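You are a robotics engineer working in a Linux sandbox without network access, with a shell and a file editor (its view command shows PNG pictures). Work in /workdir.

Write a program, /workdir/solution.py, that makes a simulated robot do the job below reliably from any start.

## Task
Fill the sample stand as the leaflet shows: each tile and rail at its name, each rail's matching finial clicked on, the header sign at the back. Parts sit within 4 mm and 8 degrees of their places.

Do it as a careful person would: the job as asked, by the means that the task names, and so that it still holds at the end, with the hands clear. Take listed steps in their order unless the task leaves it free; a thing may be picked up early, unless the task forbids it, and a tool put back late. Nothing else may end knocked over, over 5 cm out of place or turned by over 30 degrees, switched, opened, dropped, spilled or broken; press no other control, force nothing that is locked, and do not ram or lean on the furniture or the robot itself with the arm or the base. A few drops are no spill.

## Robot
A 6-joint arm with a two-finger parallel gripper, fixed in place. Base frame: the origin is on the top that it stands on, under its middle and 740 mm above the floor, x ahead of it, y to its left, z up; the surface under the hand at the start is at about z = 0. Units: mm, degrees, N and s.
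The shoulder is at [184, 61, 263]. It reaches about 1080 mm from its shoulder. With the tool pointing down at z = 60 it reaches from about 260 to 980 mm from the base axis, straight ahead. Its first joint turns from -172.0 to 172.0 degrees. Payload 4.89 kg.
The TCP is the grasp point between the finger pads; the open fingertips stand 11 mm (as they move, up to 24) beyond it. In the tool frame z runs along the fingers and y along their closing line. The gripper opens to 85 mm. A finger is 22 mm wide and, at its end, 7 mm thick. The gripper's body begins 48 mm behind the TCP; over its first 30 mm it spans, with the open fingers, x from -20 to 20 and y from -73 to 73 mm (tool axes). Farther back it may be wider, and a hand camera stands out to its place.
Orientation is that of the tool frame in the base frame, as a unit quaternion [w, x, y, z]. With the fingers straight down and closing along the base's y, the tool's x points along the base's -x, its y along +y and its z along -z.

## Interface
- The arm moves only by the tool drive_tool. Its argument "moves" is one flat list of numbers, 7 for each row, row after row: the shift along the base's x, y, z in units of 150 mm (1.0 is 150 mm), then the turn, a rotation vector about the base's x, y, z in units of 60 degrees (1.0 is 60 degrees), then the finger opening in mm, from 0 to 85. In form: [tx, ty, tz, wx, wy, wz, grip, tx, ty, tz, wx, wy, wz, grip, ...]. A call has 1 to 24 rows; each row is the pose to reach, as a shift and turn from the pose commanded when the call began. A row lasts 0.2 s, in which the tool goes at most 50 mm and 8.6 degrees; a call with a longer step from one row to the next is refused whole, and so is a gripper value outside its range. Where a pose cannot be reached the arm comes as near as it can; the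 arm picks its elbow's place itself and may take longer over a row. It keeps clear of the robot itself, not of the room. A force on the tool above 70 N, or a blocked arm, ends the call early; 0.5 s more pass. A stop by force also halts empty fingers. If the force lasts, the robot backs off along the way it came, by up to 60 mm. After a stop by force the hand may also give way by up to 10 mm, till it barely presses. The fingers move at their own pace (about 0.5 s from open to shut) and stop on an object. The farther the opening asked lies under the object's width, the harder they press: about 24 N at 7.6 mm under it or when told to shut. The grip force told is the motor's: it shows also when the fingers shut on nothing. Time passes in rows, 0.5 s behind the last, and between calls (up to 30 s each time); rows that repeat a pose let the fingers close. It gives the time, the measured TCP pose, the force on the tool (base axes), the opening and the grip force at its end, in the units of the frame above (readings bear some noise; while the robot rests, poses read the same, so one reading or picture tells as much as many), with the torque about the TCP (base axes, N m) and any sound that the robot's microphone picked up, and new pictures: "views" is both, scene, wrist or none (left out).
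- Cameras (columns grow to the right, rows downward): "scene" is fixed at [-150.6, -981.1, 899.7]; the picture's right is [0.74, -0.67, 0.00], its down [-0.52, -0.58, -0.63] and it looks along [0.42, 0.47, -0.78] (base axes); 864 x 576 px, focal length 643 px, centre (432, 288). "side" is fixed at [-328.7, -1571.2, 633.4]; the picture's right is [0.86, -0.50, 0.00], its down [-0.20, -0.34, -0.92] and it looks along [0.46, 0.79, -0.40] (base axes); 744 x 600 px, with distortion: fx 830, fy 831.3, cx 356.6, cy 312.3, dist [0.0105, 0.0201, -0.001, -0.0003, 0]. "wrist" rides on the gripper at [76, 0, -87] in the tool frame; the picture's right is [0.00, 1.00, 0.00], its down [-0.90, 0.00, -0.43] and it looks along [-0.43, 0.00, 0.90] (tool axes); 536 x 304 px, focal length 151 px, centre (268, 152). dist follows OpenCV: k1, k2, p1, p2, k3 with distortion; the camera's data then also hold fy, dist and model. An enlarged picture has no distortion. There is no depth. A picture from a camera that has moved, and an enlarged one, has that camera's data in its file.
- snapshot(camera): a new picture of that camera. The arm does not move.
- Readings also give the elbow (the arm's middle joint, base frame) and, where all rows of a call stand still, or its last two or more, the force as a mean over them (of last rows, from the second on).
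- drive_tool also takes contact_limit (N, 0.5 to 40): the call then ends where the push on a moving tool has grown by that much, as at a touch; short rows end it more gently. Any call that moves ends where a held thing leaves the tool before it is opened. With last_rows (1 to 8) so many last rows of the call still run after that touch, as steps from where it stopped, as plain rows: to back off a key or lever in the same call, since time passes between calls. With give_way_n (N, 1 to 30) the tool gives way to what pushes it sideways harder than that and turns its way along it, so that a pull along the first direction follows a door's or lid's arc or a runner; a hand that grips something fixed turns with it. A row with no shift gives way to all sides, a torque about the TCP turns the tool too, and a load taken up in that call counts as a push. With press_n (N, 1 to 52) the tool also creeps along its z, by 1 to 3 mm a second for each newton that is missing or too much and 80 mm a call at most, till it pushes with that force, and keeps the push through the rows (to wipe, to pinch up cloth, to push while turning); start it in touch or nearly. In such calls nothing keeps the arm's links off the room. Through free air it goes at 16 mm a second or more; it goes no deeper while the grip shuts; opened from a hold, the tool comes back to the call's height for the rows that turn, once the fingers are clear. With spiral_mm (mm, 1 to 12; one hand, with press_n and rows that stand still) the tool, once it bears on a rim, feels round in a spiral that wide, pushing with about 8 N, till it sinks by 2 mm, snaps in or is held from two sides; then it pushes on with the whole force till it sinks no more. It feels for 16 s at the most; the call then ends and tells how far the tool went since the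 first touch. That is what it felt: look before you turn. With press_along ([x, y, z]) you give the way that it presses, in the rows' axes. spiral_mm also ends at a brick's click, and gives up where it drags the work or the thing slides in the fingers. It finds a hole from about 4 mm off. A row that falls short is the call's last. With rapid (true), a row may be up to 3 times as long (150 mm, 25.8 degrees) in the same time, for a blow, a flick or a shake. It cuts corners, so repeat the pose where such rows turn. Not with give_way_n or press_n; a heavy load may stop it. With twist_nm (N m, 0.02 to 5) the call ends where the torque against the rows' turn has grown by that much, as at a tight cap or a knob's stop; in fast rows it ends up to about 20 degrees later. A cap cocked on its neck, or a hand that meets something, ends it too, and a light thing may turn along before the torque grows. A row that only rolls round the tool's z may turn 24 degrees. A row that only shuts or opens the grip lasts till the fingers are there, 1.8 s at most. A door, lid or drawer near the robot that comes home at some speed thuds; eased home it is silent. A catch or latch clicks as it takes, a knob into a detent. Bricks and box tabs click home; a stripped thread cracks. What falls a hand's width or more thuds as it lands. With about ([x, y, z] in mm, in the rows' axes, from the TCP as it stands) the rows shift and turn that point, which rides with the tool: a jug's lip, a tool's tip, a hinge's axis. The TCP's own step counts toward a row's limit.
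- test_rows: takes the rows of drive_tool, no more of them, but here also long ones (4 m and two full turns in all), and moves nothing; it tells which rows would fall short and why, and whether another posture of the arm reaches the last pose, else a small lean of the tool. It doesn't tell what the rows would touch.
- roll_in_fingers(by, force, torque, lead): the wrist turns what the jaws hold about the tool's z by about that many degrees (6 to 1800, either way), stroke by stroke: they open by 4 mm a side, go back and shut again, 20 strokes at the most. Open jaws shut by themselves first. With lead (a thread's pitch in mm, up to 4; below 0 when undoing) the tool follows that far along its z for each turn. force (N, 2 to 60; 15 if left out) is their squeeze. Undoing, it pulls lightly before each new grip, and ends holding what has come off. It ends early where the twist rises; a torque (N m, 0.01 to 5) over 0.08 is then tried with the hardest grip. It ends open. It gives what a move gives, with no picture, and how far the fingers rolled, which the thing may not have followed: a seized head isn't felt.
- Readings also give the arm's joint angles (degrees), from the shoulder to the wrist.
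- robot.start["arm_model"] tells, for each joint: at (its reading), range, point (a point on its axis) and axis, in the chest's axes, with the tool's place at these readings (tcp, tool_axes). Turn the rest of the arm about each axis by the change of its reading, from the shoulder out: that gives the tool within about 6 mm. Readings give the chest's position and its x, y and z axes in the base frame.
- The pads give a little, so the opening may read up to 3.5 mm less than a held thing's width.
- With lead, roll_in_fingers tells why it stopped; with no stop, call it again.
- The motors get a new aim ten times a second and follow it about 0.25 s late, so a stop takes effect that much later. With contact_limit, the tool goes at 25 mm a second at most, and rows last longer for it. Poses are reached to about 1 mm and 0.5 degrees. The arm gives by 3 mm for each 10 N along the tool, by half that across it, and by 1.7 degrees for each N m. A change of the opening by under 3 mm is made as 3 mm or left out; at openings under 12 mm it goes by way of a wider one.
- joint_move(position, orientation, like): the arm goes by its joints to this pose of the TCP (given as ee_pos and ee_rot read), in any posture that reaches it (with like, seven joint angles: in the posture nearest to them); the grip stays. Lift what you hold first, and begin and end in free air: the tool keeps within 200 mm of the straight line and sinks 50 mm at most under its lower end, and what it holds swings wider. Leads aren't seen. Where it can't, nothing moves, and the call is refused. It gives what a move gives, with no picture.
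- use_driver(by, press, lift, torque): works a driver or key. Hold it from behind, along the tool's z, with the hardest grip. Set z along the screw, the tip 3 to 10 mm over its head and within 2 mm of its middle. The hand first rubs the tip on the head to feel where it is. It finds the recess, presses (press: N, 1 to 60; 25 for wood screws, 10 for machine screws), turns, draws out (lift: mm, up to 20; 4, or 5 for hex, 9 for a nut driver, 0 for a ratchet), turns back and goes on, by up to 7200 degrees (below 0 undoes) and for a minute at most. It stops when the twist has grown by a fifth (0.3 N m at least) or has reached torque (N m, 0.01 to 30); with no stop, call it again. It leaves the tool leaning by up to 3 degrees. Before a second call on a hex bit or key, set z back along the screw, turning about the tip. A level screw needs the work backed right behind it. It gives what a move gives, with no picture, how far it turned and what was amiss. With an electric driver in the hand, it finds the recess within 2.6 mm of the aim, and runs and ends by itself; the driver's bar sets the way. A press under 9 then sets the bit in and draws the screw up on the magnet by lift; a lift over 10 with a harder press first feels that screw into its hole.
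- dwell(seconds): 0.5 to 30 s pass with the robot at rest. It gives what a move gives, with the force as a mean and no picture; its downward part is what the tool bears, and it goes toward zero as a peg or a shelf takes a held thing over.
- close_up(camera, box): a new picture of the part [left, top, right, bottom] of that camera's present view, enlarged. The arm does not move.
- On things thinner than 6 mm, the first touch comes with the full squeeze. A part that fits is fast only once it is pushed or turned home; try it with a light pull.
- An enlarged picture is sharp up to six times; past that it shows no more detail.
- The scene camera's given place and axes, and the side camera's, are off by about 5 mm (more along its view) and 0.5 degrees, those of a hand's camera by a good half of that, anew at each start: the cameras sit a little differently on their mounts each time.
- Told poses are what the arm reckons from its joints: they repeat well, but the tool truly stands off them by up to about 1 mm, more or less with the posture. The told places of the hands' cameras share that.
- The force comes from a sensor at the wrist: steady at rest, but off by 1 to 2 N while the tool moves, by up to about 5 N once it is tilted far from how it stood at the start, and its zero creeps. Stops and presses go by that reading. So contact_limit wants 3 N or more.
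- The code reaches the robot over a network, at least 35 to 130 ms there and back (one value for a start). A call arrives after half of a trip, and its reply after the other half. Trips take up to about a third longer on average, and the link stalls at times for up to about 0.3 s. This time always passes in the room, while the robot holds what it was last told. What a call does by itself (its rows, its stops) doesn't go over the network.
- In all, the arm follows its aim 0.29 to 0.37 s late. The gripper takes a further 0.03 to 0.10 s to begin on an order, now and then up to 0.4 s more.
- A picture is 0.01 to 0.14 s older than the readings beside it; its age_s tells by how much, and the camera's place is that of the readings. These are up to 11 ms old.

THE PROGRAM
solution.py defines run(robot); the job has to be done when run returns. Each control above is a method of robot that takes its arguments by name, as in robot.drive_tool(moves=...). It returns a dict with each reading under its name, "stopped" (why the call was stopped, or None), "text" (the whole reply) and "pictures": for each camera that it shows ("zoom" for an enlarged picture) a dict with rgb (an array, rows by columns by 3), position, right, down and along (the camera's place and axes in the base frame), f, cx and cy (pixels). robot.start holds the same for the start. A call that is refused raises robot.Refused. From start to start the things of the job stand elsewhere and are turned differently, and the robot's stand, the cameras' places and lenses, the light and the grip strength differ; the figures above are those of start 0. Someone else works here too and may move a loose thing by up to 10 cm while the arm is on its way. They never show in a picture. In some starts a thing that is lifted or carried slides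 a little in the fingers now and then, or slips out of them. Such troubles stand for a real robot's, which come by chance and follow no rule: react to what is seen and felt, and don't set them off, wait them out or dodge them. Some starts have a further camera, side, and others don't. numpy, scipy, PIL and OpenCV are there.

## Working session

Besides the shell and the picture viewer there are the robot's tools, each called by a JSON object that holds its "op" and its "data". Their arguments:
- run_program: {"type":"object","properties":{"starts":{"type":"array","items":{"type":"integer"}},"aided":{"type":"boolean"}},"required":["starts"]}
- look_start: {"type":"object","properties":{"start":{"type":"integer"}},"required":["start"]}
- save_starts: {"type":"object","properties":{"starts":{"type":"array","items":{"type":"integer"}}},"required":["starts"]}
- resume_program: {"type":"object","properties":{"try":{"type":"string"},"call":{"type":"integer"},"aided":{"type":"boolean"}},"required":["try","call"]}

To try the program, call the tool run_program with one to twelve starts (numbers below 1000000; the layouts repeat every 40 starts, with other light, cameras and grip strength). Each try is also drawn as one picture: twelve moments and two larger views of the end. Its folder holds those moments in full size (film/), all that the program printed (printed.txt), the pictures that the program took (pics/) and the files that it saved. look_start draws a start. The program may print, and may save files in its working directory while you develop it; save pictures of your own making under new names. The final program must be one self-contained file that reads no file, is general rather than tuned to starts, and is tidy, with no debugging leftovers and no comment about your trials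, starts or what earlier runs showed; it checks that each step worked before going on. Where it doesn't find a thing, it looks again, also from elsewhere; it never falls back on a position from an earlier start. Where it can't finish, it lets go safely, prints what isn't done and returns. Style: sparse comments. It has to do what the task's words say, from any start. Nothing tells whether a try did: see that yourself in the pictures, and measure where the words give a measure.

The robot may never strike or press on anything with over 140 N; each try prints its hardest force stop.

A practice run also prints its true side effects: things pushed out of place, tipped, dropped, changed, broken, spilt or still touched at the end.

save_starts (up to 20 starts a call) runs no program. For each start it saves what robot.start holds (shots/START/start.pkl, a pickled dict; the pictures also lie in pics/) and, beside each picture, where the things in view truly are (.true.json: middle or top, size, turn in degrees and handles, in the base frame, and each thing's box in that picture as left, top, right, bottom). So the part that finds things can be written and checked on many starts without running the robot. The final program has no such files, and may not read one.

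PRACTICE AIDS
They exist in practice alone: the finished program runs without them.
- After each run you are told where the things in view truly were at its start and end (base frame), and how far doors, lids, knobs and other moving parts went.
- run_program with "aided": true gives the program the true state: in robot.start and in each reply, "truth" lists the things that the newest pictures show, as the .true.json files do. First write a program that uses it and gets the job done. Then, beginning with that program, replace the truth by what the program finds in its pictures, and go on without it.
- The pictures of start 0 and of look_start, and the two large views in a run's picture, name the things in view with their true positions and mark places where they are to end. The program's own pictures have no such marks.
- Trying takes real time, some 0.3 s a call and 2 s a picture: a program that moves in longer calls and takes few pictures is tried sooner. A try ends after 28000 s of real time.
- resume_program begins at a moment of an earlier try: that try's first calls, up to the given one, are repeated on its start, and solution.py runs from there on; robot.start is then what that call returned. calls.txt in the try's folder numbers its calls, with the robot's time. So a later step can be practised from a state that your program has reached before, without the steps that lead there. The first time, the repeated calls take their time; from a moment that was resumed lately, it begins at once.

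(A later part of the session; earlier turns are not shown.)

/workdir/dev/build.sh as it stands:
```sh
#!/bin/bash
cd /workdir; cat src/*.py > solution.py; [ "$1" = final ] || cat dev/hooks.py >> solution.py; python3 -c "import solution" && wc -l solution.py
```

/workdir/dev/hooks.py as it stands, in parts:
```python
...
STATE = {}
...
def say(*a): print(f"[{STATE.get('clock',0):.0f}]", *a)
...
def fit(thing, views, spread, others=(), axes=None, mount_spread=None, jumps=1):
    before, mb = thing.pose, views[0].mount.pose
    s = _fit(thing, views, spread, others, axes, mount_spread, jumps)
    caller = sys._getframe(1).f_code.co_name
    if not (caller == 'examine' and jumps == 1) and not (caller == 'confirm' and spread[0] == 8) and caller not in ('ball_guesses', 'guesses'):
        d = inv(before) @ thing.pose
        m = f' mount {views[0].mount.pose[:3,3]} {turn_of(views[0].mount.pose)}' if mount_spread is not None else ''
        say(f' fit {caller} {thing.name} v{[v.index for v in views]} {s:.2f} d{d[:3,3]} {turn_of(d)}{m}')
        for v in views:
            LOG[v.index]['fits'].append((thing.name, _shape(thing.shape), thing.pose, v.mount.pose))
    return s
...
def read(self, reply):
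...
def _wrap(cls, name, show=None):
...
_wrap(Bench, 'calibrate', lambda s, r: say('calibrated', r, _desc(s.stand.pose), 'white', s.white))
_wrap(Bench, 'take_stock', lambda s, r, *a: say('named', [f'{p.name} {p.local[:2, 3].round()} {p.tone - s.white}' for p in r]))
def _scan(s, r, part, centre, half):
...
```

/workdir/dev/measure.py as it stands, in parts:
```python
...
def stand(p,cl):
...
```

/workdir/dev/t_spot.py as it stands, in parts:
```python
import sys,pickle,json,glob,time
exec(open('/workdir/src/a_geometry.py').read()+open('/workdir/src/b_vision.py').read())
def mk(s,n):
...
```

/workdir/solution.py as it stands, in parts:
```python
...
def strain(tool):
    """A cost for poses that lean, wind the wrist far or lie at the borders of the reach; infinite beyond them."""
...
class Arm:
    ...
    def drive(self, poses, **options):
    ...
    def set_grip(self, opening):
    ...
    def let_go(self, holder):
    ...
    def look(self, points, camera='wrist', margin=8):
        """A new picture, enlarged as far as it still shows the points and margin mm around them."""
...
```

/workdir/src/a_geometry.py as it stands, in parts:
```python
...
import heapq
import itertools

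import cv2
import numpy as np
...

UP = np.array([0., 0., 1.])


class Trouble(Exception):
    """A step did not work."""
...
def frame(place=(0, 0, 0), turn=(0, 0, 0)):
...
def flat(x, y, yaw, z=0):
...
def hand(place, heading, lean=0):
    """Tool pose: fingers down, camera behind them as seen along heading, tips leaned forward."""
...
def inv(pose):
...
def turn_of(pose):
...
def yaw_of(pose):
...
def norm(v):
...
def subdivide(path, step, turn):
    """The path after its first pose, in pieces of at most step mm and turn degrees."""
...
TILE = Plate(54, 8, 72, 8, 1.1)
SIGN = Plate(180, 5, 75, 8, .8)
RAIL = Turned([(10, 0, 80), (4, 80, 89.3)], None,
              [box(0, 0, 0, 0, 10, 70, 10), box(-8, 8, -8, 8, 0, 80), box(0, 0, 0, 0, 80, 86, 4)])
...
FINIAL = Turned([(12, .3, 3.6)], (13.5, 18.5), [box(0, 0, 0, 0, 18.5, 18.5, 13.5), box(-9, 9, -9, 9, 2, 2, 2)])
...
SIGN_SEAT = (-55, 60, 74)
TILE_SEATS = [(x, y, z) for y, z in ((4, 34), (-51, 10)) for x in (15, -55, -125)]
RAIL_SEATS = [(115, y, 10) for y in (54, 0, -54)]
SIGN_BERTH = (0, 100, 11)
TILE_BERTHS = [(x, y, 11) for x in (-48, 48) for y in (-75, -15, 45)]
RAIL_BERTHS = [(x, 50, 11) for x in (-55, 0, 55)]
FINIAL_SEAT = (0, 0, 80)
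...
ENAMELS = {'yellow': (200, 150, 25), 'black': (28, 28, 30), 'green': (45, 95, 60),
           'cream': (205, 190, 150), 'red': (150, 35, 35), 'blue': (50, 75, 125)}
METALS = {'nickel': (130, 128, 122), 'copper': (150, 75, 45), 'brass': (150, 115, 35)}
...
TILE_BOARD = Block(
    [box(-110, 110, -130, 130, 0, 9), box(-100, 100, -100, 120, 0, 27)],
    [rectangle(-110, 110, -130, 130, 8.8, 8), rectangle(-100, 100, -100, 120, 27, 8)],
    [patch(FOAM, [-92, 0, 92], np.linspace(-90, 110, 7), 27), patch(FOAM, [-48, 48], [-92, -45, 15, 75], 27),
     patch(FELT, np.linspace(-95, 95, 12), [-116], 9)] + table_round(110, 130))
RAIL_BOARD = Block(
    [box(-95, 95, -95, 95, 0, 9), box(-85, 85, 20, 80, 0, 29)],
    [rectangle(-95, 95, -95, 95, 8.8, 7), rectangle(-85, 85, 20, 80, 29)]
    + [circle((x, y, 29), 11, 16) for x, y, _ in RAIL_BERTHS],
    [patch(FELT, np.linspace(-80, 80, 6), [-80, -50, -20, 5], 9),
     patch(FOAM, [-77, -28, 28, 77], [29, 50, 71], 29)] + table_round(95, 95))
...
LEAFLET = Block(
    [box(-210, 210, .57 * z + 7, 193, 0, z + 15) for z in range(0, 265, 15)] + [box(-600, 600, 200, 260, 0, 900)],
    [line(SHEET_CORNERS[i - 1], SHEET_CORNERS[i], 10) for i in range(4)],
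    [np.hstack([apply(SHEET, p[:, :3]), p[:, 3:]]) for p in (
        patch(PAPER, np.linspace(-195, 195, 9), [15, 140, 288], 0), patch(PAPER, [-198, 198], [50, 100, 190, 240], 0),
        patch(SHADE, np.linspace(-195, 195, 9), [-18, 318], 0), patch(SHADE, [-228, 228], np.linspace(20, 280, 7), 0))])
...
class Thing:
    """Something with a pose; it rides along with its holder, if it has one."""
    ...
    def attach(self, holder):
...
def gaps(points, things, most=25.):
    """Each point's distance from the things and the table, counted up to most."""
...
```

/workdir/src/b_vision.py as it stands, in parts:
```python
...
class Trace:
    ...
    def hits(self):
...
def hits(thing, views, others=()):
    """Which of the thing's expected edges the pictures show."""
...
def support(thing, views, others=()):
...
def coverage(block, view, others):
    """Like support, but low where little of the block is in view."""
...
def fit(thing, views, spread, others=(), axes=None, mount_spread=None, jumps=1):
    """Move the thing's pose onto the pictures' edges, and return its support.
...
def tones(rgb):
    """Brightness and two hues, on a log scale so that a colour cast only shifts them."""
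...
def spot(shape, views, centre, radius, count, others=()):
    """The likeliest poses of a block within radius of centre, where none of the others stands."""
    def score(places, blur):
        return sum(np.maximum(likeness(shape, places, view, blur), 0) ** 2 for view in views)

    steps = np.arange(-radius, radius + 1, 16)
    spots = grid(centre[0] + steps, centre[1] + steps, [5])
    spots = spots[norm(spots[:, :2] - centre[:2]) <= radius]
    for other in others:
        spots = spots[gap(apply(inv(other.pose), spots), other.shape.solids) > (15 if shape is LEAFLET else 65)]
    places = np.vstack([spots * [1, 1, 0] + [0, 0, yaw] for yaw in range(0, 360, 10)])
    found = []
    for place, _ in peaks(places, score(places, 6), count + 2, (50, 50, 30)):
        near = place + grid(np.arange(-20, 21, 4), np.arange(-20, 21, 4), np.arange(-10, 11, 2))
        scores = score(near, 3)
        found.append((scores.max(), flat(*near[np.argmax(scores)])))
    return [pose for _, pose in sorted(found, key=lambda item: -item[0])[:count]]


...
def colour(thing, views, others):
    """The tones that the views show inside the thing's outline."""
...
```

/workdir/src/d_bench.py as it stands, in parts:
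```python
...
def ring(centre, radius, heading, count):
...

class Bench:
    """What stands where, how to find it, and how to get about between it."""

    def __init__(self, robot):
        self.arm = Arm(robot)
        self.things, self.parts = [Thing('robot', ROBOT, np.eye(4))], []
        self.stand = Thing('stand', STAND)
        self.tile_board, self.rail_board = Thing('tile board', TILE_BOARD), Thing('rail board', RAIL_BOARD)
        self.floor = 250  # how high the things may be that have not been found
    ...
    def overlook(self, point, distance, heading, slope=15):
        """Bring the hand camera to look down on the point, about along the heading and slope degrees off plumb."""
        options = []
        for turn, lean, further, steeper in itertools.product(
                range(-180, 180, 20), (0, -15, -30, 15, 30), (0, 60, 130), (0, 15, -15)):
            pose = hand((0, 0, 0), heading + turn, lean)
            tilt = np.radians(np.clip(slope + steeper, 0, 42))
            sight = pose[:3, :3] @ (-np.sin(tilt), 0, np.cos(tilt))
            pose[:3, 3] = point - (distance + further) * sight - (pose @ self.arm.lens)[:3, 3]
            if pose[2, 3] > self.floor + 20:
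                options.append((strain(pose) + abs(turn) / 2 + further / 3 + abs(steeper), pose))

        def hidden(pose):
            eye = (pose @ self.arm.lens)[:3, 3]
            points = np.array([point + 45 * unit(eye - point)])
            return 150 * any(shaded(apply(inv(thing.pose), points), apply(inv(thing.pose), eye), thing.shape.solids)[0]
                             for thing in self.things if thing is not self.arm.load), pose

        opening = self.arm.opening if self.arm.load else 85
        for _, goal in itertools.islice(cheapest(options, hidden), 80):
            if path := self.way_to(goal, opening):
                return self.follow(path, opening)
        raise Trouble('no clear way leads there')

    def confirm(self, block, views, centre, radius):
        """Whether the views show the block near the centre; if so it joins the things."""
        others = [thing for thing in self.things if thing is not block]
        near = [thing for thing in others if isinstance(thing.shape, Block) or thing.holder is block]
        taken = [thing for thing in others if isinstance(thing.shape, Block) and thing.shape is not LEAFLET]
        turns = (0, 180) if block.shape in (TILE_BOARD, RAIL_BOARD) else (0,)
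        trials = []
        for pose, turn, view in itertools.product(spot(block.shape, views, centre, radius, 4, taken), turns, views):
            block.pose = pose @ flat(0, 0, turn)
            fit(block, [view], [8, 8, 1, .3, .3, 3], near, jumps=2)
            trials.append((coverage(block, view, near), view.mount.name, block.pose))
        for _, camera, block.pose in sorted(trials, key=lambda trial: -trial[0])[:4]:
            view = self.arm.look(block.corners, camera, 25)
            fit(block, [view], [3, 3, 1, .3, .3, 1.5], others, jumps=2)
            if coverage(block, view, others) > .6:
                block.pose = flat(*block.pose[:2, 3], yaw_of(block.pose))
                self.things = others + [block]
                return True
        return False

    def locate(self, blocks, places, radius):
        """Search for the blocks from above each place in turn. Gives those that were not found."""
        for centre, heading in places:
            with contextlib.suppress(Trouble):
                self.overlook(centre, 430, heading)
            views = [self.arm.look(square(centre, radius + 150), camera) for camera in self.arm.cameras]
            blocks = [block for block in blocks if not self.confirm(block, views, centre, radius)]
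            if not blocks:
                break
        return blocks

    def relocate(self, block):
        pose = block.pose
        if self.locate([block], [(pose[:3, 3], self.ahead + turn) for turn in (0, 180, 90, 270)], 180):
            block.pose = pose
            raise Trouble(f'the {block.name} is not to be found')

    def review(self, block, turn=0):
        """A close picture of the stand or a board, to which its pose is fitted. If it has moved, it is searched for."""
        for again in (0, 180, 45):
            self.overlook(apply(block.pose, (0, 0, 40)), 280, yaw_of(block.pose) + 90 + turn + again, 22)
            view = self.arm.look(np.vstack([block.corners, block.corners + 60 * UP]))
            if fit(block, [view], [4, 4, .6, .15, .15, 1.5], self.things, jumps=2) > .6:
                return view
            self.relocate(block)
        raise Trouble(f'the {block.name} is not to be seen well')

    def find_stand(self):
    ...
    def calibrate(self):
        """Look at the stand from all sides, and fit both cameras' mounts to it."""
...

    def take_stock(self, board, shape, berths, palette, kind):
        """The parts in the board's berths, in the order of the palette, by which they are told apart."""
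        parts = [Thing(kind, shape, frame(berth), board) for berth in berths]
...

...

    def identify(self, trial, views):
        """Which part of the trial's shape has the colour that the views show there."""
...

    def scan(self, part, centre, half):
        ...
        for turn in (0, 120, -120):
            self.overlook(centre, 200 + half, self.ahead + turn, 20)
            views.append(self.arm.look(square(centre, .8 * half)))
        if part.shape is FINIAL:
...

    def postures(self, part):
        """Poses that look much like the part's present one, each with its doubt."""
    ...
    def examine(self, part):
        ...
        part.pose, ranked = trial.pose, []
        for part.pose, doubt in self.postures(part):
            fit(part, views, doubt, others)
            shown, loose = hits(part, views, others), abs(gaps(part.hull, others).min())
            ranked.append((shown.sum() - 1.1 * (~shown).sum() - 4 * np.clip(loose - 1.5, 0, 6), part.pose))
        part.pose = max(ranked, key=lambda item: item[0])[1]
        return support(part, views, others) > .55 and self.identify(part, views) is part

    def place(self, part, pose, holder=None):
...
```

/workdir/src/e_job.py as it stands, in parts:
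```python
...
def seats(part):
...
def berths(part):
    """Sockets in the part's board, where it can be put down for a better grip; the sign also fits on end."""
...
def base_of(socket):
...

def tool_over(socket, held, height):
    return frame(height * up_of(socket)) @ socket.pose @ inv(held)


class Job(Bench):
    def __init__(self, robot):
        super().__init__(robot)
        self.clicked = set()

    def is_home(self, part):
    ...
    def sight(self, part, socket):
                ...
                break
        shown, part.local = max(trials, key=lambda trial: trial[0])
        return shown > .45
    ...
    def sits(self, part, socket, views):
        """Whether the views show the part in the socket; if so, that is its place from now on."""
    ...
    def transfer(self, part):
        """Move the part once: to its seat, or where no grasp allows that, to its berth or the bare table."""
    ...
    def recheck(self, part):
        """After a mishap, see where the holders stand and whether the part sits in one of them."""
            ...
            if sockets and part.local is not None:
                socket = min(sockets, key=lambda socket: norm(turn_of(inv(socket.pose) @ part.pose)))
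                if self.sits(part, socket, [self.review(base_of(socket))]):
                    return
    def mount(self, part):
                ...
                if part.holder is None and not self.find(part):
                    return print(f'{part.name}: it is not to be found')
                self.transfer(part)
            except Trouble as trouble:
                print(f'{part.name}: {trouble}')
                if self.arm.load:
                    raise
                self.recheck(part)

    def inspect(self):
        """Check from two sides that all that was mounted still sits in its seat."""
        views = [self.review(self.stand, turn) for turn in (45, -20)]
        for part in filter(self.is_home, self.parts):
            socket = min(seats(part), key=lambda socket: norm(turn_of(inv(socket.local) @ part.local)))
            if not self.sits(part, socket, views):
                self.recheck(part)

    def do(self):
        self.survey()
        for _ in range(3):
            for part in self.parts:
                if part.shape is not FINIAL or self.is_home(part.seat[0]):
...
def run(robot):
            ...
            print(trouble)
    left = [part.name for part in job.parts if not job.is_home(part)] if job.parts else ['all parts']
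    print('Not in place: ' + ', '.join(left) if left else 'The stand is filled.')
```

View /tmp/o.png

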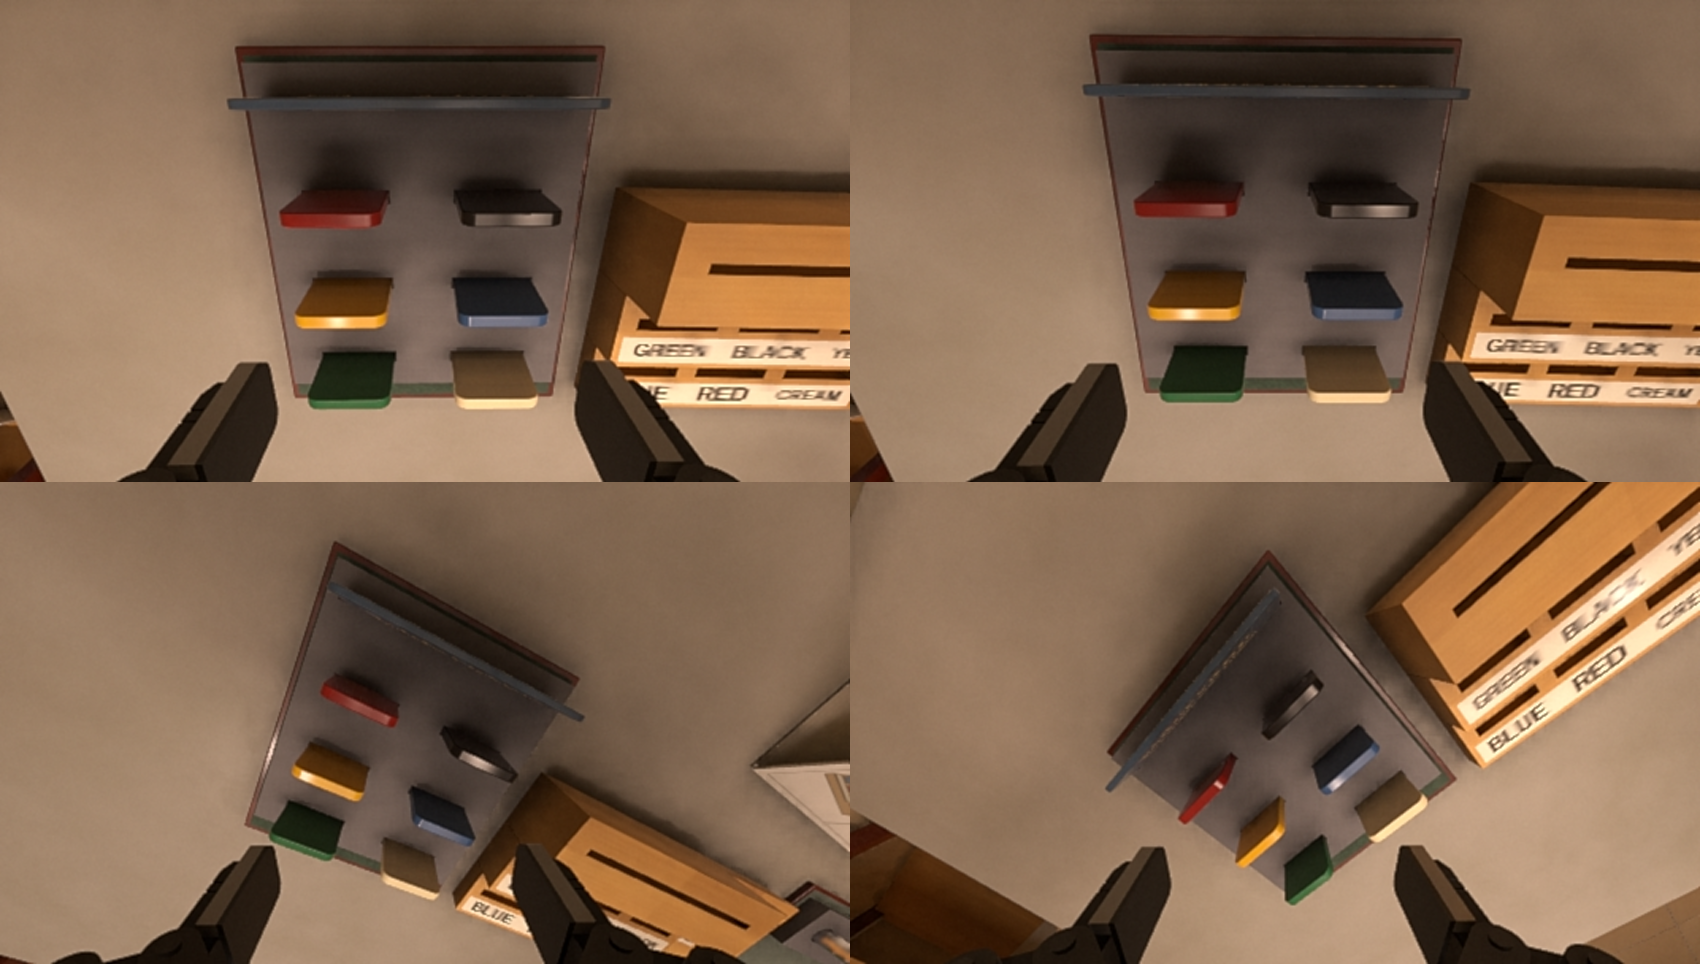

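```bash
cd /workdir; python3 - <<'E'
s=open('src/d_bench.py').read()
def rep(a,b):
    global s
    assert a in s, a
    s=s.replace(a,b)
rep('''        for turn, lean, further, steeper in itertools.product(
                range(-180, 180, 20), (0, -15, -30, 15, 30), (0, 60, 130), (0, 15, -15)):
            pose = hand((0, 0, 0), heading + turn, lean)
            tilt = np.radians(np.clip(slope + steeper, 0, 42))
            sight = pose[:3, :3] @ (-np.sin(tilt), 0, np.cos(tilt))
            pose[:3, 3] = point - (distance + further) * sight - (pose @ self.arm.lens)[:3, 3]
            if pose[2, 3] > self.floor + 20:
                options.append((strain(pose) + abs(turn) / 2 + further / 3 + abs(steeper), pose))
''','''        for turn, lean, tilt, further in itertools.product(
                range(-180, 180, 20), (0, -15, -30, 15, 30), (0, 15, 30), (0, 60, 130)):
            pose = hand((0, 0, 0), heading + turn, lean)
            sight = (pose @ frame(turn=(0, -tilt, 0)))[:3, 2]
            pose[:3, 3] = point - (distance + further) * sight - (pose @ self.arm.lens)[:3, 3]
            cost = abs(turn) / 2 + further / 3 + 1.2 * abs(tilt - 15) + 1.5 * abs(lean + tilt - slope)
            if pose[2, 3] > self.floor + 20:
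                options.append((strain(pose) + cost, pose))
''')
old=s[s.index('    def confirm('):s.index('    def locate(')]
rep(old,'''    def confirm(self, block, views, centre, radius):
        """Whether the views show the block near the centre; if so it joins the things, with the parts in it."""
        load = [part for part in self.parts if part.holder is block]
        others = [thing for thing in self.things if thing not in load + [block]]
        taken = [thing for thing in others if isinstance(thing.shape, Block) and thing.shape is not LEAFLET]

        def trials(pose, view, hiding):
            for turn in (0, 180) if block.shape in (TILE_BOARD, RAIL_BOARD) else (0,):
                block.pose = pose @ flat(0, 0, turn)
                fit(block, [view], [8, 8, 1, .3, .3, 3], hiding, jumps=2)
                fit(block, [view], [2, 2, 1, .3, .3, 1], hiding)
                shown = coverage(block, view, hiding)
                yield shown + sum(support(part, [view], hiding) for part in load) / 10, shown, view.mount.name, block.pose

        guesses = itertools.product(spot(block.shape, views, centre, radius, 4, taken), views)
        ranked = [max(trials(pose, view, taken + load), key=first) for pose, view in guesses]
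        for _, _, camera, block.pose in sorted(ranked, key=first, reverse=True)[:4]:
            view = self.arm.look(block.corners, camera, 35)
            _, shown, _, pose = max(trials(block.pose, view, others + load), key=first)
            if shown > .62:
                block.pose = flat(*pose[:2, 3], yaw_of(pose))
                self.things = others + [block] + load
                return True
        return False

''')
rep('''    def review(self, block, turn=0):''','''    def review(self, block, turn=0, slope=15):''')
rep("yaw_of(block.pose) + 90 + turn + again, 22)","yaw_of(block.pose) + 90 + turn + again, slope)")
old=s[s.index('    def take_stock('):s.index('    def identify(')]
rep(old,'''    def take_stock(self, board):
        """Measure the places and the colours of the parts in the board's berths."""
        parts = [part for part in self.parts if part.holder is board]
        for turn in (0, 180, -45, 45):
            views = [self.review(board, turn, 30)]
            if all(fit(part, views, [.7, .7, .3, .7, .7, .3], self.things) > .4 for part in parts):
                for part in parts:
                    part.tone = colour(part, views, self.things)
                return
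            self.relocate(board)
        raise Trouble(f'the {board.name} does not hold all its parts')

    def survey(self):
        """Find the stand, the boards and the leaflet, and list the parts in the order of the leaflet's steps."""
        boards = [self.tile_board, self.rail_board]
        sign, tiles, rails = (stock(*kind) for kind in (
            ('header sign', SIGN, self.tile_board, [SIGN_BERTH]), ('tile', TILE, self.tile_board, TILE_BERTHS),
            ('rail', RAIL, self.rail_board, RAIL_BERTHS)))
        self.parts = sign + tiles + rails
        self.find_stand()
        centre = self.stand.pose[:3, 3]
        places = [(centre, self.ahead + turn) for turn in (0, 180)]
        places += [(place, self.ahead + 180) for place in ring(centre, 250, self.ahead - 90, 4)]
        for block in self.locate(boards + [Thing('leaflet', LEAFLET)], places, 520):
            if block in boards:
                raise Trouble(f'the {block.name} is not to be found')
        self.floor = 105
        for _ in range(4):
            if self.calibrate():
                break
            self.relocate(self.stand)
        else:
            raise Trouble('the cameras do not agree on the stand')
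        for board in boards:
            self.take_stock(board)
        tiles, rails = told_apart(tiles, ENAMELS), told_apart(rails, METALS)
        self.parts = sign + tiles + rails
        for part, seat in zip(self.parts, [SIGN_SEAT] + TILE_SEATS + RAIL_SEATS):
            part.seat = self.stand, seat
        for rail, (metal, rgb) in zip(rails, METALS.items()):
            finial = Thing(f'{metal} finial', FINIAL)
            finial.tone, finial.seat = tones(rgb) + self.white, (rail, FINIAL_SEAT)
            self.parts.append(finial)
        self.floor = 45

''')
rep('''class Bench:''','''def stock(name, shape, board, berths):
    parts = [Thing(name, shape, frame(berth), board) for berth in berths]
    for part, berth in zip(parts, berths):
        part.berth = board, berth
    return parts


def told_apart(parts, palette):
    """The parts, named after their colours and in the palette's order."""
    found, wanted = np.array([part.tone for part in parts]), tones(list(palette.values()))
    costs = norm((wanted - wanted.mean(0))[:, None] - (found - found.mean(0))) ** 2
    parts = [parts[index] for index in linear_sum_assignment(costs)[1]]
    for part, name in zip(parts, palette):
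        part.name = f'{name} {part.name}'
    return parts


class Bench:''')
rep("self.ahead + turn, 20)\n","self.ahead + turn)\n")
rep('''        for part.pose, doubt in self.postures(part):
            fit(part, views, doubt, others)
            shown, loose = hits(part, views, others), abs(gaps(part.hull, others).min())
            ranked.append((shown.sum() - 1.1 * (~shown).sum() - 4 * np.clip(loose - 1.5, 0, 6), part.pose))
        part.pose = max(ranked, key=lambda item: item[0])[1]
        return support(part, views, others) > .55 and self.identify(part, views) is part
''','''        for part.pose, doubt in self.postures(part):
            fit(part, views, doubt, others)
            shown, afloat = hits(part, views, others), abs(gaps(part.hull, others).min())
            ranked.append((shown.sum() - 1.1 * (~shown).sum() - 4 * np.clip(afloat - 1.5, 0, 6), afloat, part.pose))
        _, afloat, part.pose = max(ranked, key=first)
        return support(part, views, others) > .55 and afloat < 7 and self.identify(part, views) is part
''')
open('src/d_bench.py','w').write(s)

s=open('src/b_vision.py').read()
s=s.replace("key=lambda item: -item[0]","key=first, reverse=True")
open('src/b_vision.py','w').write(s)
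s=open('src/a_geometry.py').read()
rep("import itertools\n","import itertools\nimport operator\n")
rep("UP = np.array([0., 0., 1.])\n","UP = np.array([0., 0., 1.])\nfirst = operator.itemgetter(0)\n")
open('src/a_geometry.py','w').write(s)
s=open('src/e_job.py').read()
rep("key=lambda trial: trial[0]","key=first")
rep('''                    return print(f'{part.name}: it is not to be found')
                self.transfer(part)
''','''                    return print(f'{part.name}: it is not to be found')
                for socket in seats(part) + berths(part):
                    if norm(socket.middle - part.middle) < 3 and turn_between(socket, part) < 9:
                        part.attach(socket.holder)
                if not self.is_home(part):
                    self.transfer(part)
''')
rep('''def tool_over(''','''def turn_between(socket, part):
    return norm(turn_of(inv(socket.pose) @ part.pose))


def tool_over(''')
rep("key=lambda socket: norm(turn_of(inv(socket.pose) @ part.pose)))\n                if self.sits(part, socket, [self.review(base_of(socket))]):","key=lambda socket: turn_between(socket, part))\n                if self.sits(part, socket, [self.review(base_of(socket), 0, 45)]):")
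old=s[s.index('    def inspect('):s.index('    def do(')]
rep(old,'''    def inspect(self):
        """Check from two sides that all that was mounted still sits in its seat; a finial speaks for its rail."""
        views, bearing = [self.review(self.stand, turn, 45) for turn in (40, -20)], []
        for part in filter(self.is_home, reversed(self.parts)):
            socket = min(seats(part), key=lambda socket: turn_between(socket, part))
            if part in bearing or self.sits(part, socket, views):
                bearing.append(part.holder)
            else:
                self.recheck(part)

''')
rep("left = [part.name for part in job.parts if not job.is_home(part)] if job.parts else ['all parts']","left = [part.name for part in job.parts if not job.is_home(part)] if job.surveyed else ['all parts']")
rep("        self.clicked = set()\n","        self.surveyed, self.clicked = False, set()\n")
rep("        self.survey()\n","        self.survey()\n        self.surveyed = True\n")
open('src/e_job.py','w').write(s)

s=open('dev/hooks.py').read()
rep("_wrap(Bench, 'take_stock', lambda s, r, *a: say('named', [f'{p.name} {p.local[:2, 3].round()} {p.tone - s.white}' for p in r]))","""def _survey(s, r):
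    say('named', [f'{p.name} {p.local[:2, 3].round()} {p.tone - s.white}' for p in s.parts[:10]])
    if PEEK:
        s.overlook(s.parts[0].middle, 200, s.ahead + 180, 45); s.arm.look(s.parts[0].corners)
_wrap(Bench, 'survey', _survey)
PEEK = False
DROPS = []
exec(open('/workdir/dev/settings.py').read()) if False else None
#SETTINGS
_approach = Job.approach
def approach(self, part, sockets):
    rnd = STATE.setdefault('rnd', np.random.default_rng(int(abs(self.stand.pose[0, 3]) * 1e4)))
    if 'drops' not in STATE:
        STATE['drops'] = []
        for kind in DROPS:
            names = [p.name for p in self.parts if kind in p.name]
            STATE['drops'].append(names[rnd.integers(len(names))])
    if part.name in STATE['drops']:
        STATE['drops'].remove(part.name)
        follow = self.follow
        def cut(path, opening=None):
            self.follow = follow
            poses = subdivide([self.arm.aim] + path, 20, 6)
            follow(poses[:1 + rnd.integers(len(poses))])
            say('FORCED DROP', part.name, part.middle)
            load, self.arm.load = self.arm.load, None
            self.arm.set_grip(self.arm.opening + 8); self.arm.drive([self.arm.aim] * 3)
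            self.arm.load = load
            self.arm.let_go(None)
            raise Trouble('it slipped out of the fingers (forced)')
        self.follow = cut
    return _approach(self, part, sockets)
Job.approach = approach""")
s=s.replace("exec(open('/workdir/dev/settings.py').read()) if False else None\n","")
rep("(caller == 'confirm' and spread[0] == 8)","(caller == 'trials')")
open('dev/hooks.py','w').write(s)
open('dev/build.sh','w').write('''#!/bin/bash
cd /workdir; cat src/*.py > solution.py; [ "$1" = final ] || sed "s/^#SETTINGS/$1/" dev/hooks.py >> solution.py; python3 -c "import solution" && wc -l solution.py
''')
E
dev/build.sh "PEEK = True"; grep -n "^PEEK" solution.py
```

```text
1738 solution.py
1674:PEEK = False
1676:PEEK = True
```

{"op": "run_program", "data": {"starts": [54,40,74,66,79,53,58,76], "aided": true}}

```text
start 54: the program ran to its end; ended at 527 s after 459 calls; force stops 0; side effects: none; picture: runs/013_start54/film.png
truly, at the start (base frame, mm): sample stand middle [520.0, -300.0, 45.0], turned 180.0 degrees; blue enamel tile middle [769.0, -322.0, 47.0], turned -178.0 degrees; red enamel tile middle [867.0, -380.0, 47.0], turned -178.0 degrees; cream enamel tile middle [768.0, -262.0, 47.0], turned -178.0 degrees; green enamel tile middle [864.0, -260.0, 47.0], turned -178.0 degrees; black enamel tile middle [771.0, -382.0, 47.0], turned -178.0 degrees; yellow enamel tile middle [865.0, -320.0, 47.0], turned -178.0 degrees; header sign middle [821.0, -436.0, 49.0], turned -178.0 degrees; brass rail sample middle [230.0, -370.0, 56.0], turned -180.0 degrees; copper rail sample middle [175.0, -370.0, 56.0], turned -180.0 degrees; nickel rail sample middle [285.0, -370.0, 56.0], turned -180.0 degrees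; brass finial middle [32.0, -387.0, 16.0], turned -166.0 degrees; copper finial middle [339.0, -287.0, 18.0], turned 80.0 degrees; nickel finial middle [294.0, -145.0, 16.0], turned 120.0 degrees
truly, at the end (base frame, mm): sample stand middle [520.0, -300.0, 45.0], turned 180.0 degrees; blue enamel tile middle [645.0, -249.0, 46.0], turned 180.0 degrees; red enamel tile middle [575.0, -249.0, 46.0], turned 180.0 degrees; cream enamel tile middle [505.0, -249.0, 46.0], turned -180.0 degrees; green enamel tile middle [645.0, -304.0, 70.0], turned -180.0 degrees; black enamel tile middle [575.0, -304.0, 70.0], turned 179.0 degrees; yellow enamel tile middle [505.0, -304.0, 70.0], turned -180.0 degrees; header sign middle [576.0, -360.0, 112.0], turned 180.0 degrees; brass rail sample middle [405.0, -246.0, 55.0], turned -157.0 degrees; copper rail sample middle [405.0, -300.0, 55.0], turned -155.0 degrees; nickel rail sample middle [405.0, -354.0, 55.0], turned -165.0 degrees; brass finial middle [405.0, -246.0, 106.0], turned -165.0 degrees; copper finial middle [405.0, -300.0, 106.0], turned 164.0 degrees; nickel finial middle [405.0, -354.0, 106.0], turned 120.0 degrees; tile board middle [818.0, -336.0, 14.0], turned -178.0 degrees; rail board middle [230.0, -320.0, 15.0], turned 180.0 degrees
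The stand is filled.
[527] END real 421 cpu 84

start 40: the program ran to its end; ended at 549 s after 379 calls; force stops 0; side effects: none; picture: runs/013_start40/film.png
truly, at the start (base frame, mm): sample stand middle [317.0, -470.0, 45.0], turned -89.0 degrees; blue enamel tile middle [305.0, -223.0, 47.0], turned -90.0 degrees; red enamel tile middle [365.0, -127.0, 47.0], turned -90.0 degrees; cream enamel tile middle [245.0, -223.0, 47.0], turned -90.0 degrees; green enamel tile middle [245.0, -127.0, 47.0], turned -90.0 degrees; black enamel tile middle [365.0, -223.0, 47.0], turned -90.0 degrees; yellow enamel tile middle [305.0, -127.0, 47.0], turned -90.0 degrees; header sign middle [420.0, -175.0, 49.0], turned -90.0 degrees; brass rail sample middle [366.0, -777.0, 56.0], turned -92.0 degrees; copper rail sample middle [364.0, -832.0, 56.0], turned -92.0 degrees; nickel rail sample middle [368.0, -722.0, 56.0], turned -92.0 degrees; brass finial middle [254.0, -909.0, 16.0], turned -146.0 degrees; copper finial middle [178.0, -768.0, 16.0], turned -18.0 degrees; nickel finial middle [235.0, -782.0, 25.0], turned 20.0 degrees; tile board middle [320.0, -175.0, 14.0], turned -90.0 degrees
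truly, at the end (base frame, mm): sample stand middle [317.0, -470.0, 45.0], turned -89.0 degrees; blue enamel tile middle [264.0, -346.0, 46.0], turned -89.0 degrees; red enamel tile middle [266.0, -416.0, 46.0], turned -89.0 degrees; cream enamel tile middle [267.0, -486.0, 46.0], turned -89.0 degrees; green enamel tile middle [319.0, -344.0, 70.0], turned -89.0 degrees; black enamel tile middle [320.0, -415.0, 70.0], turned -89.0 degrees; yellow enamel tile middle [322.0, -485.0, 70.0], turned -89.0 degrees; header sign middle [376.0, -413.0, 112.0], turned -89.0 degrees; brass rail sample middle [265.0, -585.0, 55.0], turned -104.0 degrees; copper rail sample middle [319.0, -584.0, 55.0], turned -88.0 degrees; nickel rail sample middle [373.0, -583.0, 55.0], turned -90.0 degrees; brass finial middle [265.0, -585.0, 106.0], turned -144.0 degrees; copper finial middle [319.0, -584.0, 106.0], turned 0.0 degrees; nickel finial middle [373.0, -583.0, 106.0], turned 34.0 degrees; tile board middle [320.0, -175.0, 14.0], turned -90.0 degrees; rail board middle [316.0, -775.0, 15.0], turned -92.0 degrees
The stand is filled.
[549] END real 444 cpu 98

start 74: the program ran to its end; ended at 535 s after 429 calls; force stops 0; side effects: none; picture: runs/013_start74/film.png
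truly, at the start (base frame, mm): sample stand middle [521.0, -212.0, 45.0], turned -180.0 degrees; blue enamel tile middle [777.0, -205.0, 47.0], turned 180.0 degrees; red enamel tile middle [873.0, -265.0, 47.0], turned 180.0 degrees; cream enamel tile middle [777.0, -145.0, 47.0], turned 180.0 degrees; green enamel tile middle [873.0, -145.0, 47.0], turned 180.0 degrees; black enamel tile middle [777.0, -265.0, 47.0], turned 180.0 degrees; yellow enamel tile middle [873.0, -205.0, 47.0], turned 180.0 degrees; header sign middle [825.0, -320.0, 49.0], turned 180.0 degrees; brass rail sample middle [217.0, -264.0, 56.0], turned 177.0 degrees; copper rail sample middle [162.0, -261.0, 56.0], turned 177.0 degrees; nickel rail sample middle [272.0, -267.0, 56.0], turned 177.0 degrees; brass finial middle [167.0, -166.0, 25.0], turned -3.0 degrees; copper finial middle [365.0, 5.0, 16.0], turned 134.0 degrees; nickel finial middle [209.0, -165.0, 25.0], turned 172.0 degrees; rail board middle [219.0, -214.0, 15.0], turned 177.0 degrees
truly, at the end (base frame, mm): sample stand middle [521.0, -212.0, 45.0], turned -180.0 degrees; blue enamel tile middle [646.0, -160.0, 46.0], turned -179.0 degrees; red enamel tile middle [576.0, -161.0, 46.0], turned -179.0 degrees; cream enamel tile middle [506.0, -162.0, 46.0], turned -179.0 degrees; green enamel tile middle [646.0, -216.0, 70.0], turned 180.0 degrees; black enamel tile middle [576.0, -216.0, 70.0], turned 180.0 degrees; yellow enamel tile middle [506.0, -216.0, 70.0], turned -180.0 degrees; header sign middle [577.0, -272.0, 112.0], turned -180.0 degrees; brass rail sample middle [406.0, -160.0, 55.0], turned -149.0 degrees; copper rail sample middle [406.0, -213.0, 55.0], turned -135.0 degrees; nickel rail sample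 middle [407.0, -268.0, 55.0], turned -165.0 degrees; brass finial middle [167.0, -166.0, 25.0], turned -3.0 degrees; copper finial middle [406.0, -213.0, 106.0], turned 120.0 degrees; nickel finial middle [407.0, -268.0, 106.0], turned 142.0 degrees; rail board middle [219.0, -214.0, 15.0], turned 177.0 degrees; stand leaflet middle [214.0, -456.0, 133.0], turned -175.0 degrees
header sign: it is not where it was
brass finial: there is nowhere to put it down
there is nowhere to put it down
Not in place: brass finial
[535] END real 426 cpu 87

start 66: the program ran to its end; ended at 1691 s after 1047 calls; force stops 0; side effects: none; picture: runs/013_start66/film.png
truly, at the start (base frame, mm): sample stand middle [516.0, -323.0, 45.0], turned -175.0 degrees; blue enamel tile middle [777.0, -305.0, 47.0], turned 180.0 degrees; red enamel tile middle [873.0, -365.0, 47.0], turned 180.0 degrees; cream enamel tile middle [777.0, -245.0, 47.0], turned 180.0 degrees; green enamel tile middle [873.0, -245.0, 47.0], turned 180.0 degrees; black enamel tile middle [777.0, -365.0, 47.0], turned 180.0 degrees; yellow enamel tile middle [873.0, -305.0, 47.0], turned 180.0 degrees; header sign middle [825.0, -420.0, 49.0], turned 180.0 degrees; brass rail sample middle [230.0, -370.0, 56.0], turned 180.0 degrees; copper rail sample middle [175.0, -370.0, 56.0], turned 180.0 degrees; nickel rail sample middle [285.0, -370.0, 56.0], turned 180.0 degrees; brass finial middle [63.0, -400.0, 16.0], turned -102.0 degrees; copper finial middle [281.0, -173.0, 13.0], turned -112.0 degrees; nickel finial middle [254.0, -161.0, 16.0], turned 124.0 degrees
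truly, at the end (base frame, mm): sample stand middle [516.0, -323.0, 45.0], turned -175.0 degrees; blue enamel tile middle [637.0, -262.0, 46.0], turned -176.0 degrees; red enamel tile middle [567.0, -268.0, 46.0], turned -176.0 degrees; cream enamel tile middle [497.0, -274.0, 46.0], turned -175.0 degrees; green enamel tile middle [641.0, -317.0, 70.0], turned -176.0 degrees; black enamel tile middle [571.0, -323.0, 70.0], turned -175.0 degrees; yellow enamel tile middle [501.0, -329.0, 70.0], turned -176.0 degrees; header sign middle [581.0, -381.0, 120.0], turned -176.0 degrees; brass rail sample middle [397.0, -278.0, 55.0], turned -145.0 degrees; copper rail sample middle [401.0, -332.0, 55.0], turned -146.0 degrees; nickel rail sample middle [406.0, -386.0, 55.0], turned -176.0 degrees; brass finial middle [397.0, -278.0, 106.0], turned -52.0 degrees; copper finial middle [401.0, -332.0, 106.0], turned -100.0 degrees; nickel finial middle [406.0, -386.0, 106.0], turned 97.0 degrees; tile board middle [825.0, -320.0, 14.0], turned -180.0 degrees; rail board middle [230.0, -320.0, 15.0], turned 180.0 degrees
nickel finial: it is not where it was
header sign: the fingers did not get hold of it
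header sign: it is not to be found
header sign: it is not to be found
Not in place: header sign
[1691] END real 1116 cpu 440

start 79: the program ran to its end; ended at 548 s after 786 calls; force stops 0; side effects: none; picture: runs/013_start79/film.png
truly, at the start (base frame, mm): sample stand middle [300.0, -480.0, 45.0], turned -90.0 degrees; blue enamel tile middle [305.0, -223.0, 47.0], turned -90.0 degrees; red enamel tile middle [365.0, -127.0, 47.0], turned -90.0 degrees; cream enamel tile middle [245.0, -223.0, 47.0], turned -90.0 degrees; green enamel tile middle [245.0, -127.0, 47.0], turned -90.0 degrees; black enamel tile middle [365.0, -223.0, 47.0], turned -90.0 degrees; yellow enamel tile middle [305.0, -127.0, 47.0], turned -90.0 degrees; header sign middle [420.0, -175.0, 49.0], turned -90.0 degrees; brass rail sample middle [370.0, -770.0, 56.0], turned -90.0 degrees; copper rail sample middle [370.0, -825.0, 56.0], turned -90.0 degrees; nickel rail sample middle [370.0, -715.0, 56.0], turned -90.0 degrees; brass finial middle [205.0, -905.0, 16.0], turned -61.0 degrees; copper finial middle [254.0, -718.0, 25.0], turned -123.0 degrees; nickel finial middle [207.0, -769.0, 13.0], turned 96.0 degrees
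truly, at the end (base frame, mm): sample stand middle [300.0, -480.0, 45.0], turned -90.0 degrees; blue enamel tile middle [249.0, -355.0, 46.0], turned -90.0 degrees; red enamel tile middle [249.0, -425.0, 46.0], turned -90.0 degrees; cream enamel tile middle [249.0, -495.0, 46.0], turned -90.0 degrees; green enamel tile middle [304.0, -355.0, 70.0], turned -89.0 degrees; black enamel tile middle [304.0, -425.0, 70.0], turned -89.0 degrees; yellow enamel tile middle [305.0, -495.0, 70.0], turned -90.0 degrees; header sign middle [361.0, -425.0, 112.0], turned -90.0 degrees; brass rail sample middle [246.0, -596.0, 55.0], turned 12.0 degrees; copper rail sample middle [300.0, -595.0, 55.0], turned -91.0 degrees; nickel rail sample middle [354.0, -595.0, 55.0], turned -90.0 degrees; brass finial middle [205.0, -905.0, 16.0], turned -61.0 degrees; copper finial middle [254.0, -724.0, 25.0], turned -126.0 degrees; nickel finial middle [207.0, -769.0, 13.0], turned 96.0 degrees; rail board middle [320.0, -770.0, 15.0], turned -90.0 degrees; stand leaflet middle [556.0, -764.0, 133.0], turned -86.0 degrees
brass rail: it slipped out of the fingers
brass rail: the fingers did not get hold of it
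nickel finial: it is not to be found
copper finial: it is not to be found
brass finial: it is not to be found
no clear way leads there
Not in place: nickel finial, copper finial, brass finial
[548] END real 524 cpu 126

start 53: the program ran to its end; ended at 784 s after 578 calls; force stops 0; side effects: none; picture: runs/013_start53/film.png
truly, at the start (base frame, mm): sample stand middle [529.0, -312.0, 45.0], turned -178.0 degrees; blue enamel tile middle [777.0, -305.0, 47.0], turned 180.0 degrees; red enamel tile middle [873.0, -365.0, 47.0], turned 180.0 degrees; cream enamel tile middle [777.0, -245.0, 47.0], turned 180.0 degrees; green enamel tile middle [873.0, -245.0, 47.0], turned 180.0 degrees; black enamel tile middle [777.0, -365.0, 47.0], turned 180.0 degrees; yellow enamel tile middle [873.0, -305.0, 47.0], turned 180.0 degrees; header sign middle [825.0, -420.0, 49.0], turned 180.0 degrees; brass rail sample middle [230.0, -388.0, 56.0], turned -179.0 degrees; copper rail sample middle [175.0, -389.0, 56.0], turned -179.0 degrees; nickel rail sample middle [285.0, -386.0, 56.0], turned -179.0 degrees; brass finial middle [175.0, -186.0, 16.0], turned 171.0 degrees; copper finial middle [283.0, -291.0, 25.0], turned 1.0 degrees; nickel finial middle [310.0, -120.0, 16.0], turned -85.0 degrees; stand leaflet middle [256.0, -557.0, 133.0], turned 180.0 degrees; rail board middle [229.0, -338.0, 15.0], turned -179.0 degrees
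truly, at the end (base frame, mm): sample stand middle [529.0, -312.0, 45.0], turned -178.0 degrees; blue enamel tile middle [652.0, -256.0, 46.0], turned -178.0 degrees; red enamel tile middle [582.0, -259.0, 46.0], turned -178.0 degrees; cream enamel tile middle [513.0, -262.0, 46.0], turned -178.0 degrees; green enamel tile middle [654.0, -311.0, 70.0], turned -178.0 degrees; black enamel tile middle [770.0, -365.0, 53.0], turned 180.0 degrees; yellow enamel tile middle [515.0, -317.0, 70.0], turned -178.0 degrees; header sign middle [569.0, -373.0, 120.0], turned -177.0 degrees; brass rail sample middle [412.0, -263.0, 55.0], turned -148.0 degrees; copper rail sample middle [414.0, -317.0, 55.0], turned -148.0 degrees; nickel rail sample middle [416.0, -371.0, 55.0], turned -162.0 degrees; brass finial middle [175.0, -186.0, 16.0], turned 171.0 degrees; copper finial middle [414.0, -317.0, 106.0], turned 19.0 degrees; nickel finial middle [416.0, -371.0, 106.0], turned -83.0 degrees; rail board middle [229.0, -338.0, 15.0], turned -179.0 degrees; stand leaflet middle [256.0, -557.0, 133.0], turned 180.0 degrees
black tile: it slipped out of the fingers
black tile: it is not to be found
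brass finial: there is nowhere to put it down
there is nowhere to put it down
Not in place: black tile, brass finial
[784] END real 603 cpu 176

start 58: the program ran to its end; ended at 2082 s after 1195 calls; force stops 1, the hardest at 70 N; side effects: none; picture: runs/013_start58/film.png
truly, at the start (base frame, mm): sample stand middle [523.0, -219.0, 45.0], turned -178.0 degrees; blue enamel tile middle [772.0, -218.0, 47.0], turned 179.0 degrees; red enamel tile middle [867.0, -279.0, 47.0], turned 179.0 degrees; cream enamel tile middle [773.0, -158.0, 47.0], turned 179.0 degrees; green enamel tile middle [869.0, -159.0, 47.0], turned 179.0 degrees; black enamel tile middle [771.0, -278.0, 47.0], turned 179.0 degrees; yellow enamel tile middle [868.0, -219.0, 47.0], turned 179.0 degrees; header sign middle [819.0, -333.0, 49.0], turned 179.0 degrees; brass rail sample middle [236.0, -272.0, 56.0], turned -179.0 degrees; copper rail sample middle [181.0, -274.0, 56.0], turned -179.0 degrees; nickel rail sample middle [291.0, -271.0, 56.0], turned -179.0 degrees; brass finial middle [44.0, -281.0, 16.0], turned -28.0 degrees; copper finial middle [319.0, -145.0, 25.0], turned 139.0 degrees; nickel finial middle [347.0, -69.0, 16.0], turned -83.0 degrees; rail board middle [235.0, -222.0, 15.0], turned -179.0 degrees; stand leaflet middle [222.0, -456.0, 133.0], turned -177.0 degrees
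truly, at the end (base frame, mm): sample stand middle [523.0, -219.0, 45.0], turned -178.0 degrees; blue enamel tile middle [646.0, -163.0, 46.0], turned -178.0 degrees; red enamel tile middle [576.0, -166.0, 46.0], turned -178.0 degrees; cream enamel tile middle [506.0, -168.0, 46.0], turned -178.0 degrees; green enamel tile middle [648.0, -219.0, 70.0], turned -178.0 degrees; black enamel tile middle [578.0, -221.0, 70.0], turned -178.0 degrees; yellow enamel tile middle [507.0, -223.0, 70.0], turned -178.0 degrees; header sign middle [562.0, -280.0, 120.0], turned -178.0 degrees; brass rail sample middle [405.0, -169.0, 55.0], turned -149.0 degrees; copper rail sample middle [407.0, -222.0, 55.0], turned -147.0 degrees; nickel rail sample middle [409.0, -276.0, 55.0], turned -163.0 degrees; brass finial middle [405.0, -169.0, 106.0], turned -12.0 degrees; copper finial middle [407.0, -222.0, 106.0], turned 127.0 degrees; nickel finial middle [409.0, -276.0, 106.0], turned -97.0 degrees; tile board middle [820.0, -233.0, 14.0], turned 179.0 degrees; rail board middle [228.0, -258.0, 15.0], turned 179.0 degrees
header sign: it is not where it was
header sign: the fingers did not get hold of it
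header sign: there is no way to take it
header sign: there is no way to take it
header sign: there is no way to take it
header sign: there is no way to take it
header sign: there is no way to take it
header sign: there is no way to take it
header sign: there is no way to take it
header sign: there is no way to take it
header sign: there is no way to take it
header sign: there is no way to take it
header sign: there is no way to take it
header sign: there is no way to take it
Not in place: header sign
[2082] END real 1472 cpu 732

start 76: the program ran to its end; ended at 473 s after 393 calls; force stops 0; side effects: none; picture: runs/013_start76/film.png
truly, at the start (base frame, mm): sample stand middle [470.0, -300.0, 45.0], turned 180.0 degrees; blue enamel tile middle [727.0, -305.0, 47.0], turned 180.0 degrees; red enamel tile middle [823.0, -365.0, 47.0], turned 180.0 degrees; cream enamel tile middle [727.0, -245.0, 47.0], turned 180.0 degrees; green enamel tile middle [823.0, -245.0, 47.0], turned 180.0 degrees; black enamel tile middle [727.0, -365.0, 47.0], turned 180.0 degrees; yellow enamel tile middle [823.0, -305.0, 47.0], turned 180.0 degrees; header sign middle [775.0, -420.0, 49.0], turned 180.0 degrees; brass rail sample middle [180.0, -366.0, 56.0], turned 178.0 degrees; copper rail sample middle [125.0, -364.0, 56.0], turned 178.0 degrees; nickel rail sample middle [235.0, -368.0, 56.0], turned 178.0 degrees; brass finial middle [105.0, -274.0, 25.0], turned 127.0 degrees; copper finial middle [301.0, -143.0, 16.0], turned -46.0 degrees; nickel finial middle [165.0, -275.0, 25.0], turned -171.0 degrees; stand leaflet middle [222.0, -546.0, 133.0], turned 176.0 degrees; rail board middle [181.0, -316.0, 15.0], turned 178.0 degrees
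truly, at the end (base frame, mm): sample stand middle [470.0, -300.0, 45.0], turned -180.0 degrees; blue enamel tile middle [595.0, -249.0, 46.0], turned 180.0 degrees; red enamel tile middle [525.0, -249.0, 46.0], turned 180.0 degrees; cream enamel tile middle [455.0, -249.0, 46.0], turned 180.0 degrees; green enamel tile middle [595.0, -304.0, 70.0], turned 180.0 degrees; black enamel tile middle [525.0, -304.0, 70.0], turned 180.0 degrees; yellow enamel tile middle [455.0, -304.0, 70.0], turned 180.0 degrees; header sign middle [525.0, -360.0, 112.0], turned 180.0 degrees; brass rail sample middle [355.0, -246.0, 55.0], turned -149.0 degrees; copper rail sample middle [355.0, -300.0, 55.0], turned -135.0 degrees; nickel rail sample middle [355.0, -353.0, 55.0], turned -164.0 degrees; brass finial middle [355.0, -246.0, 106.0], turned 158.0 degrees; copper finial middle [355.0, -300.0, 106.0], turned -46.0 degrees; nickel finial middle [355.0, -353.0, 106.0], turned -139.0 degrees; tile board middle [775.0, -320.0, 14.0], turned 180.0 degrees; rail board middle [181.0, -316.0, 15.0], turned 178.0 degrees
black tile: it slipped out of the fingers
The stand is filled.
[473] END real 390 cpu 75
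```

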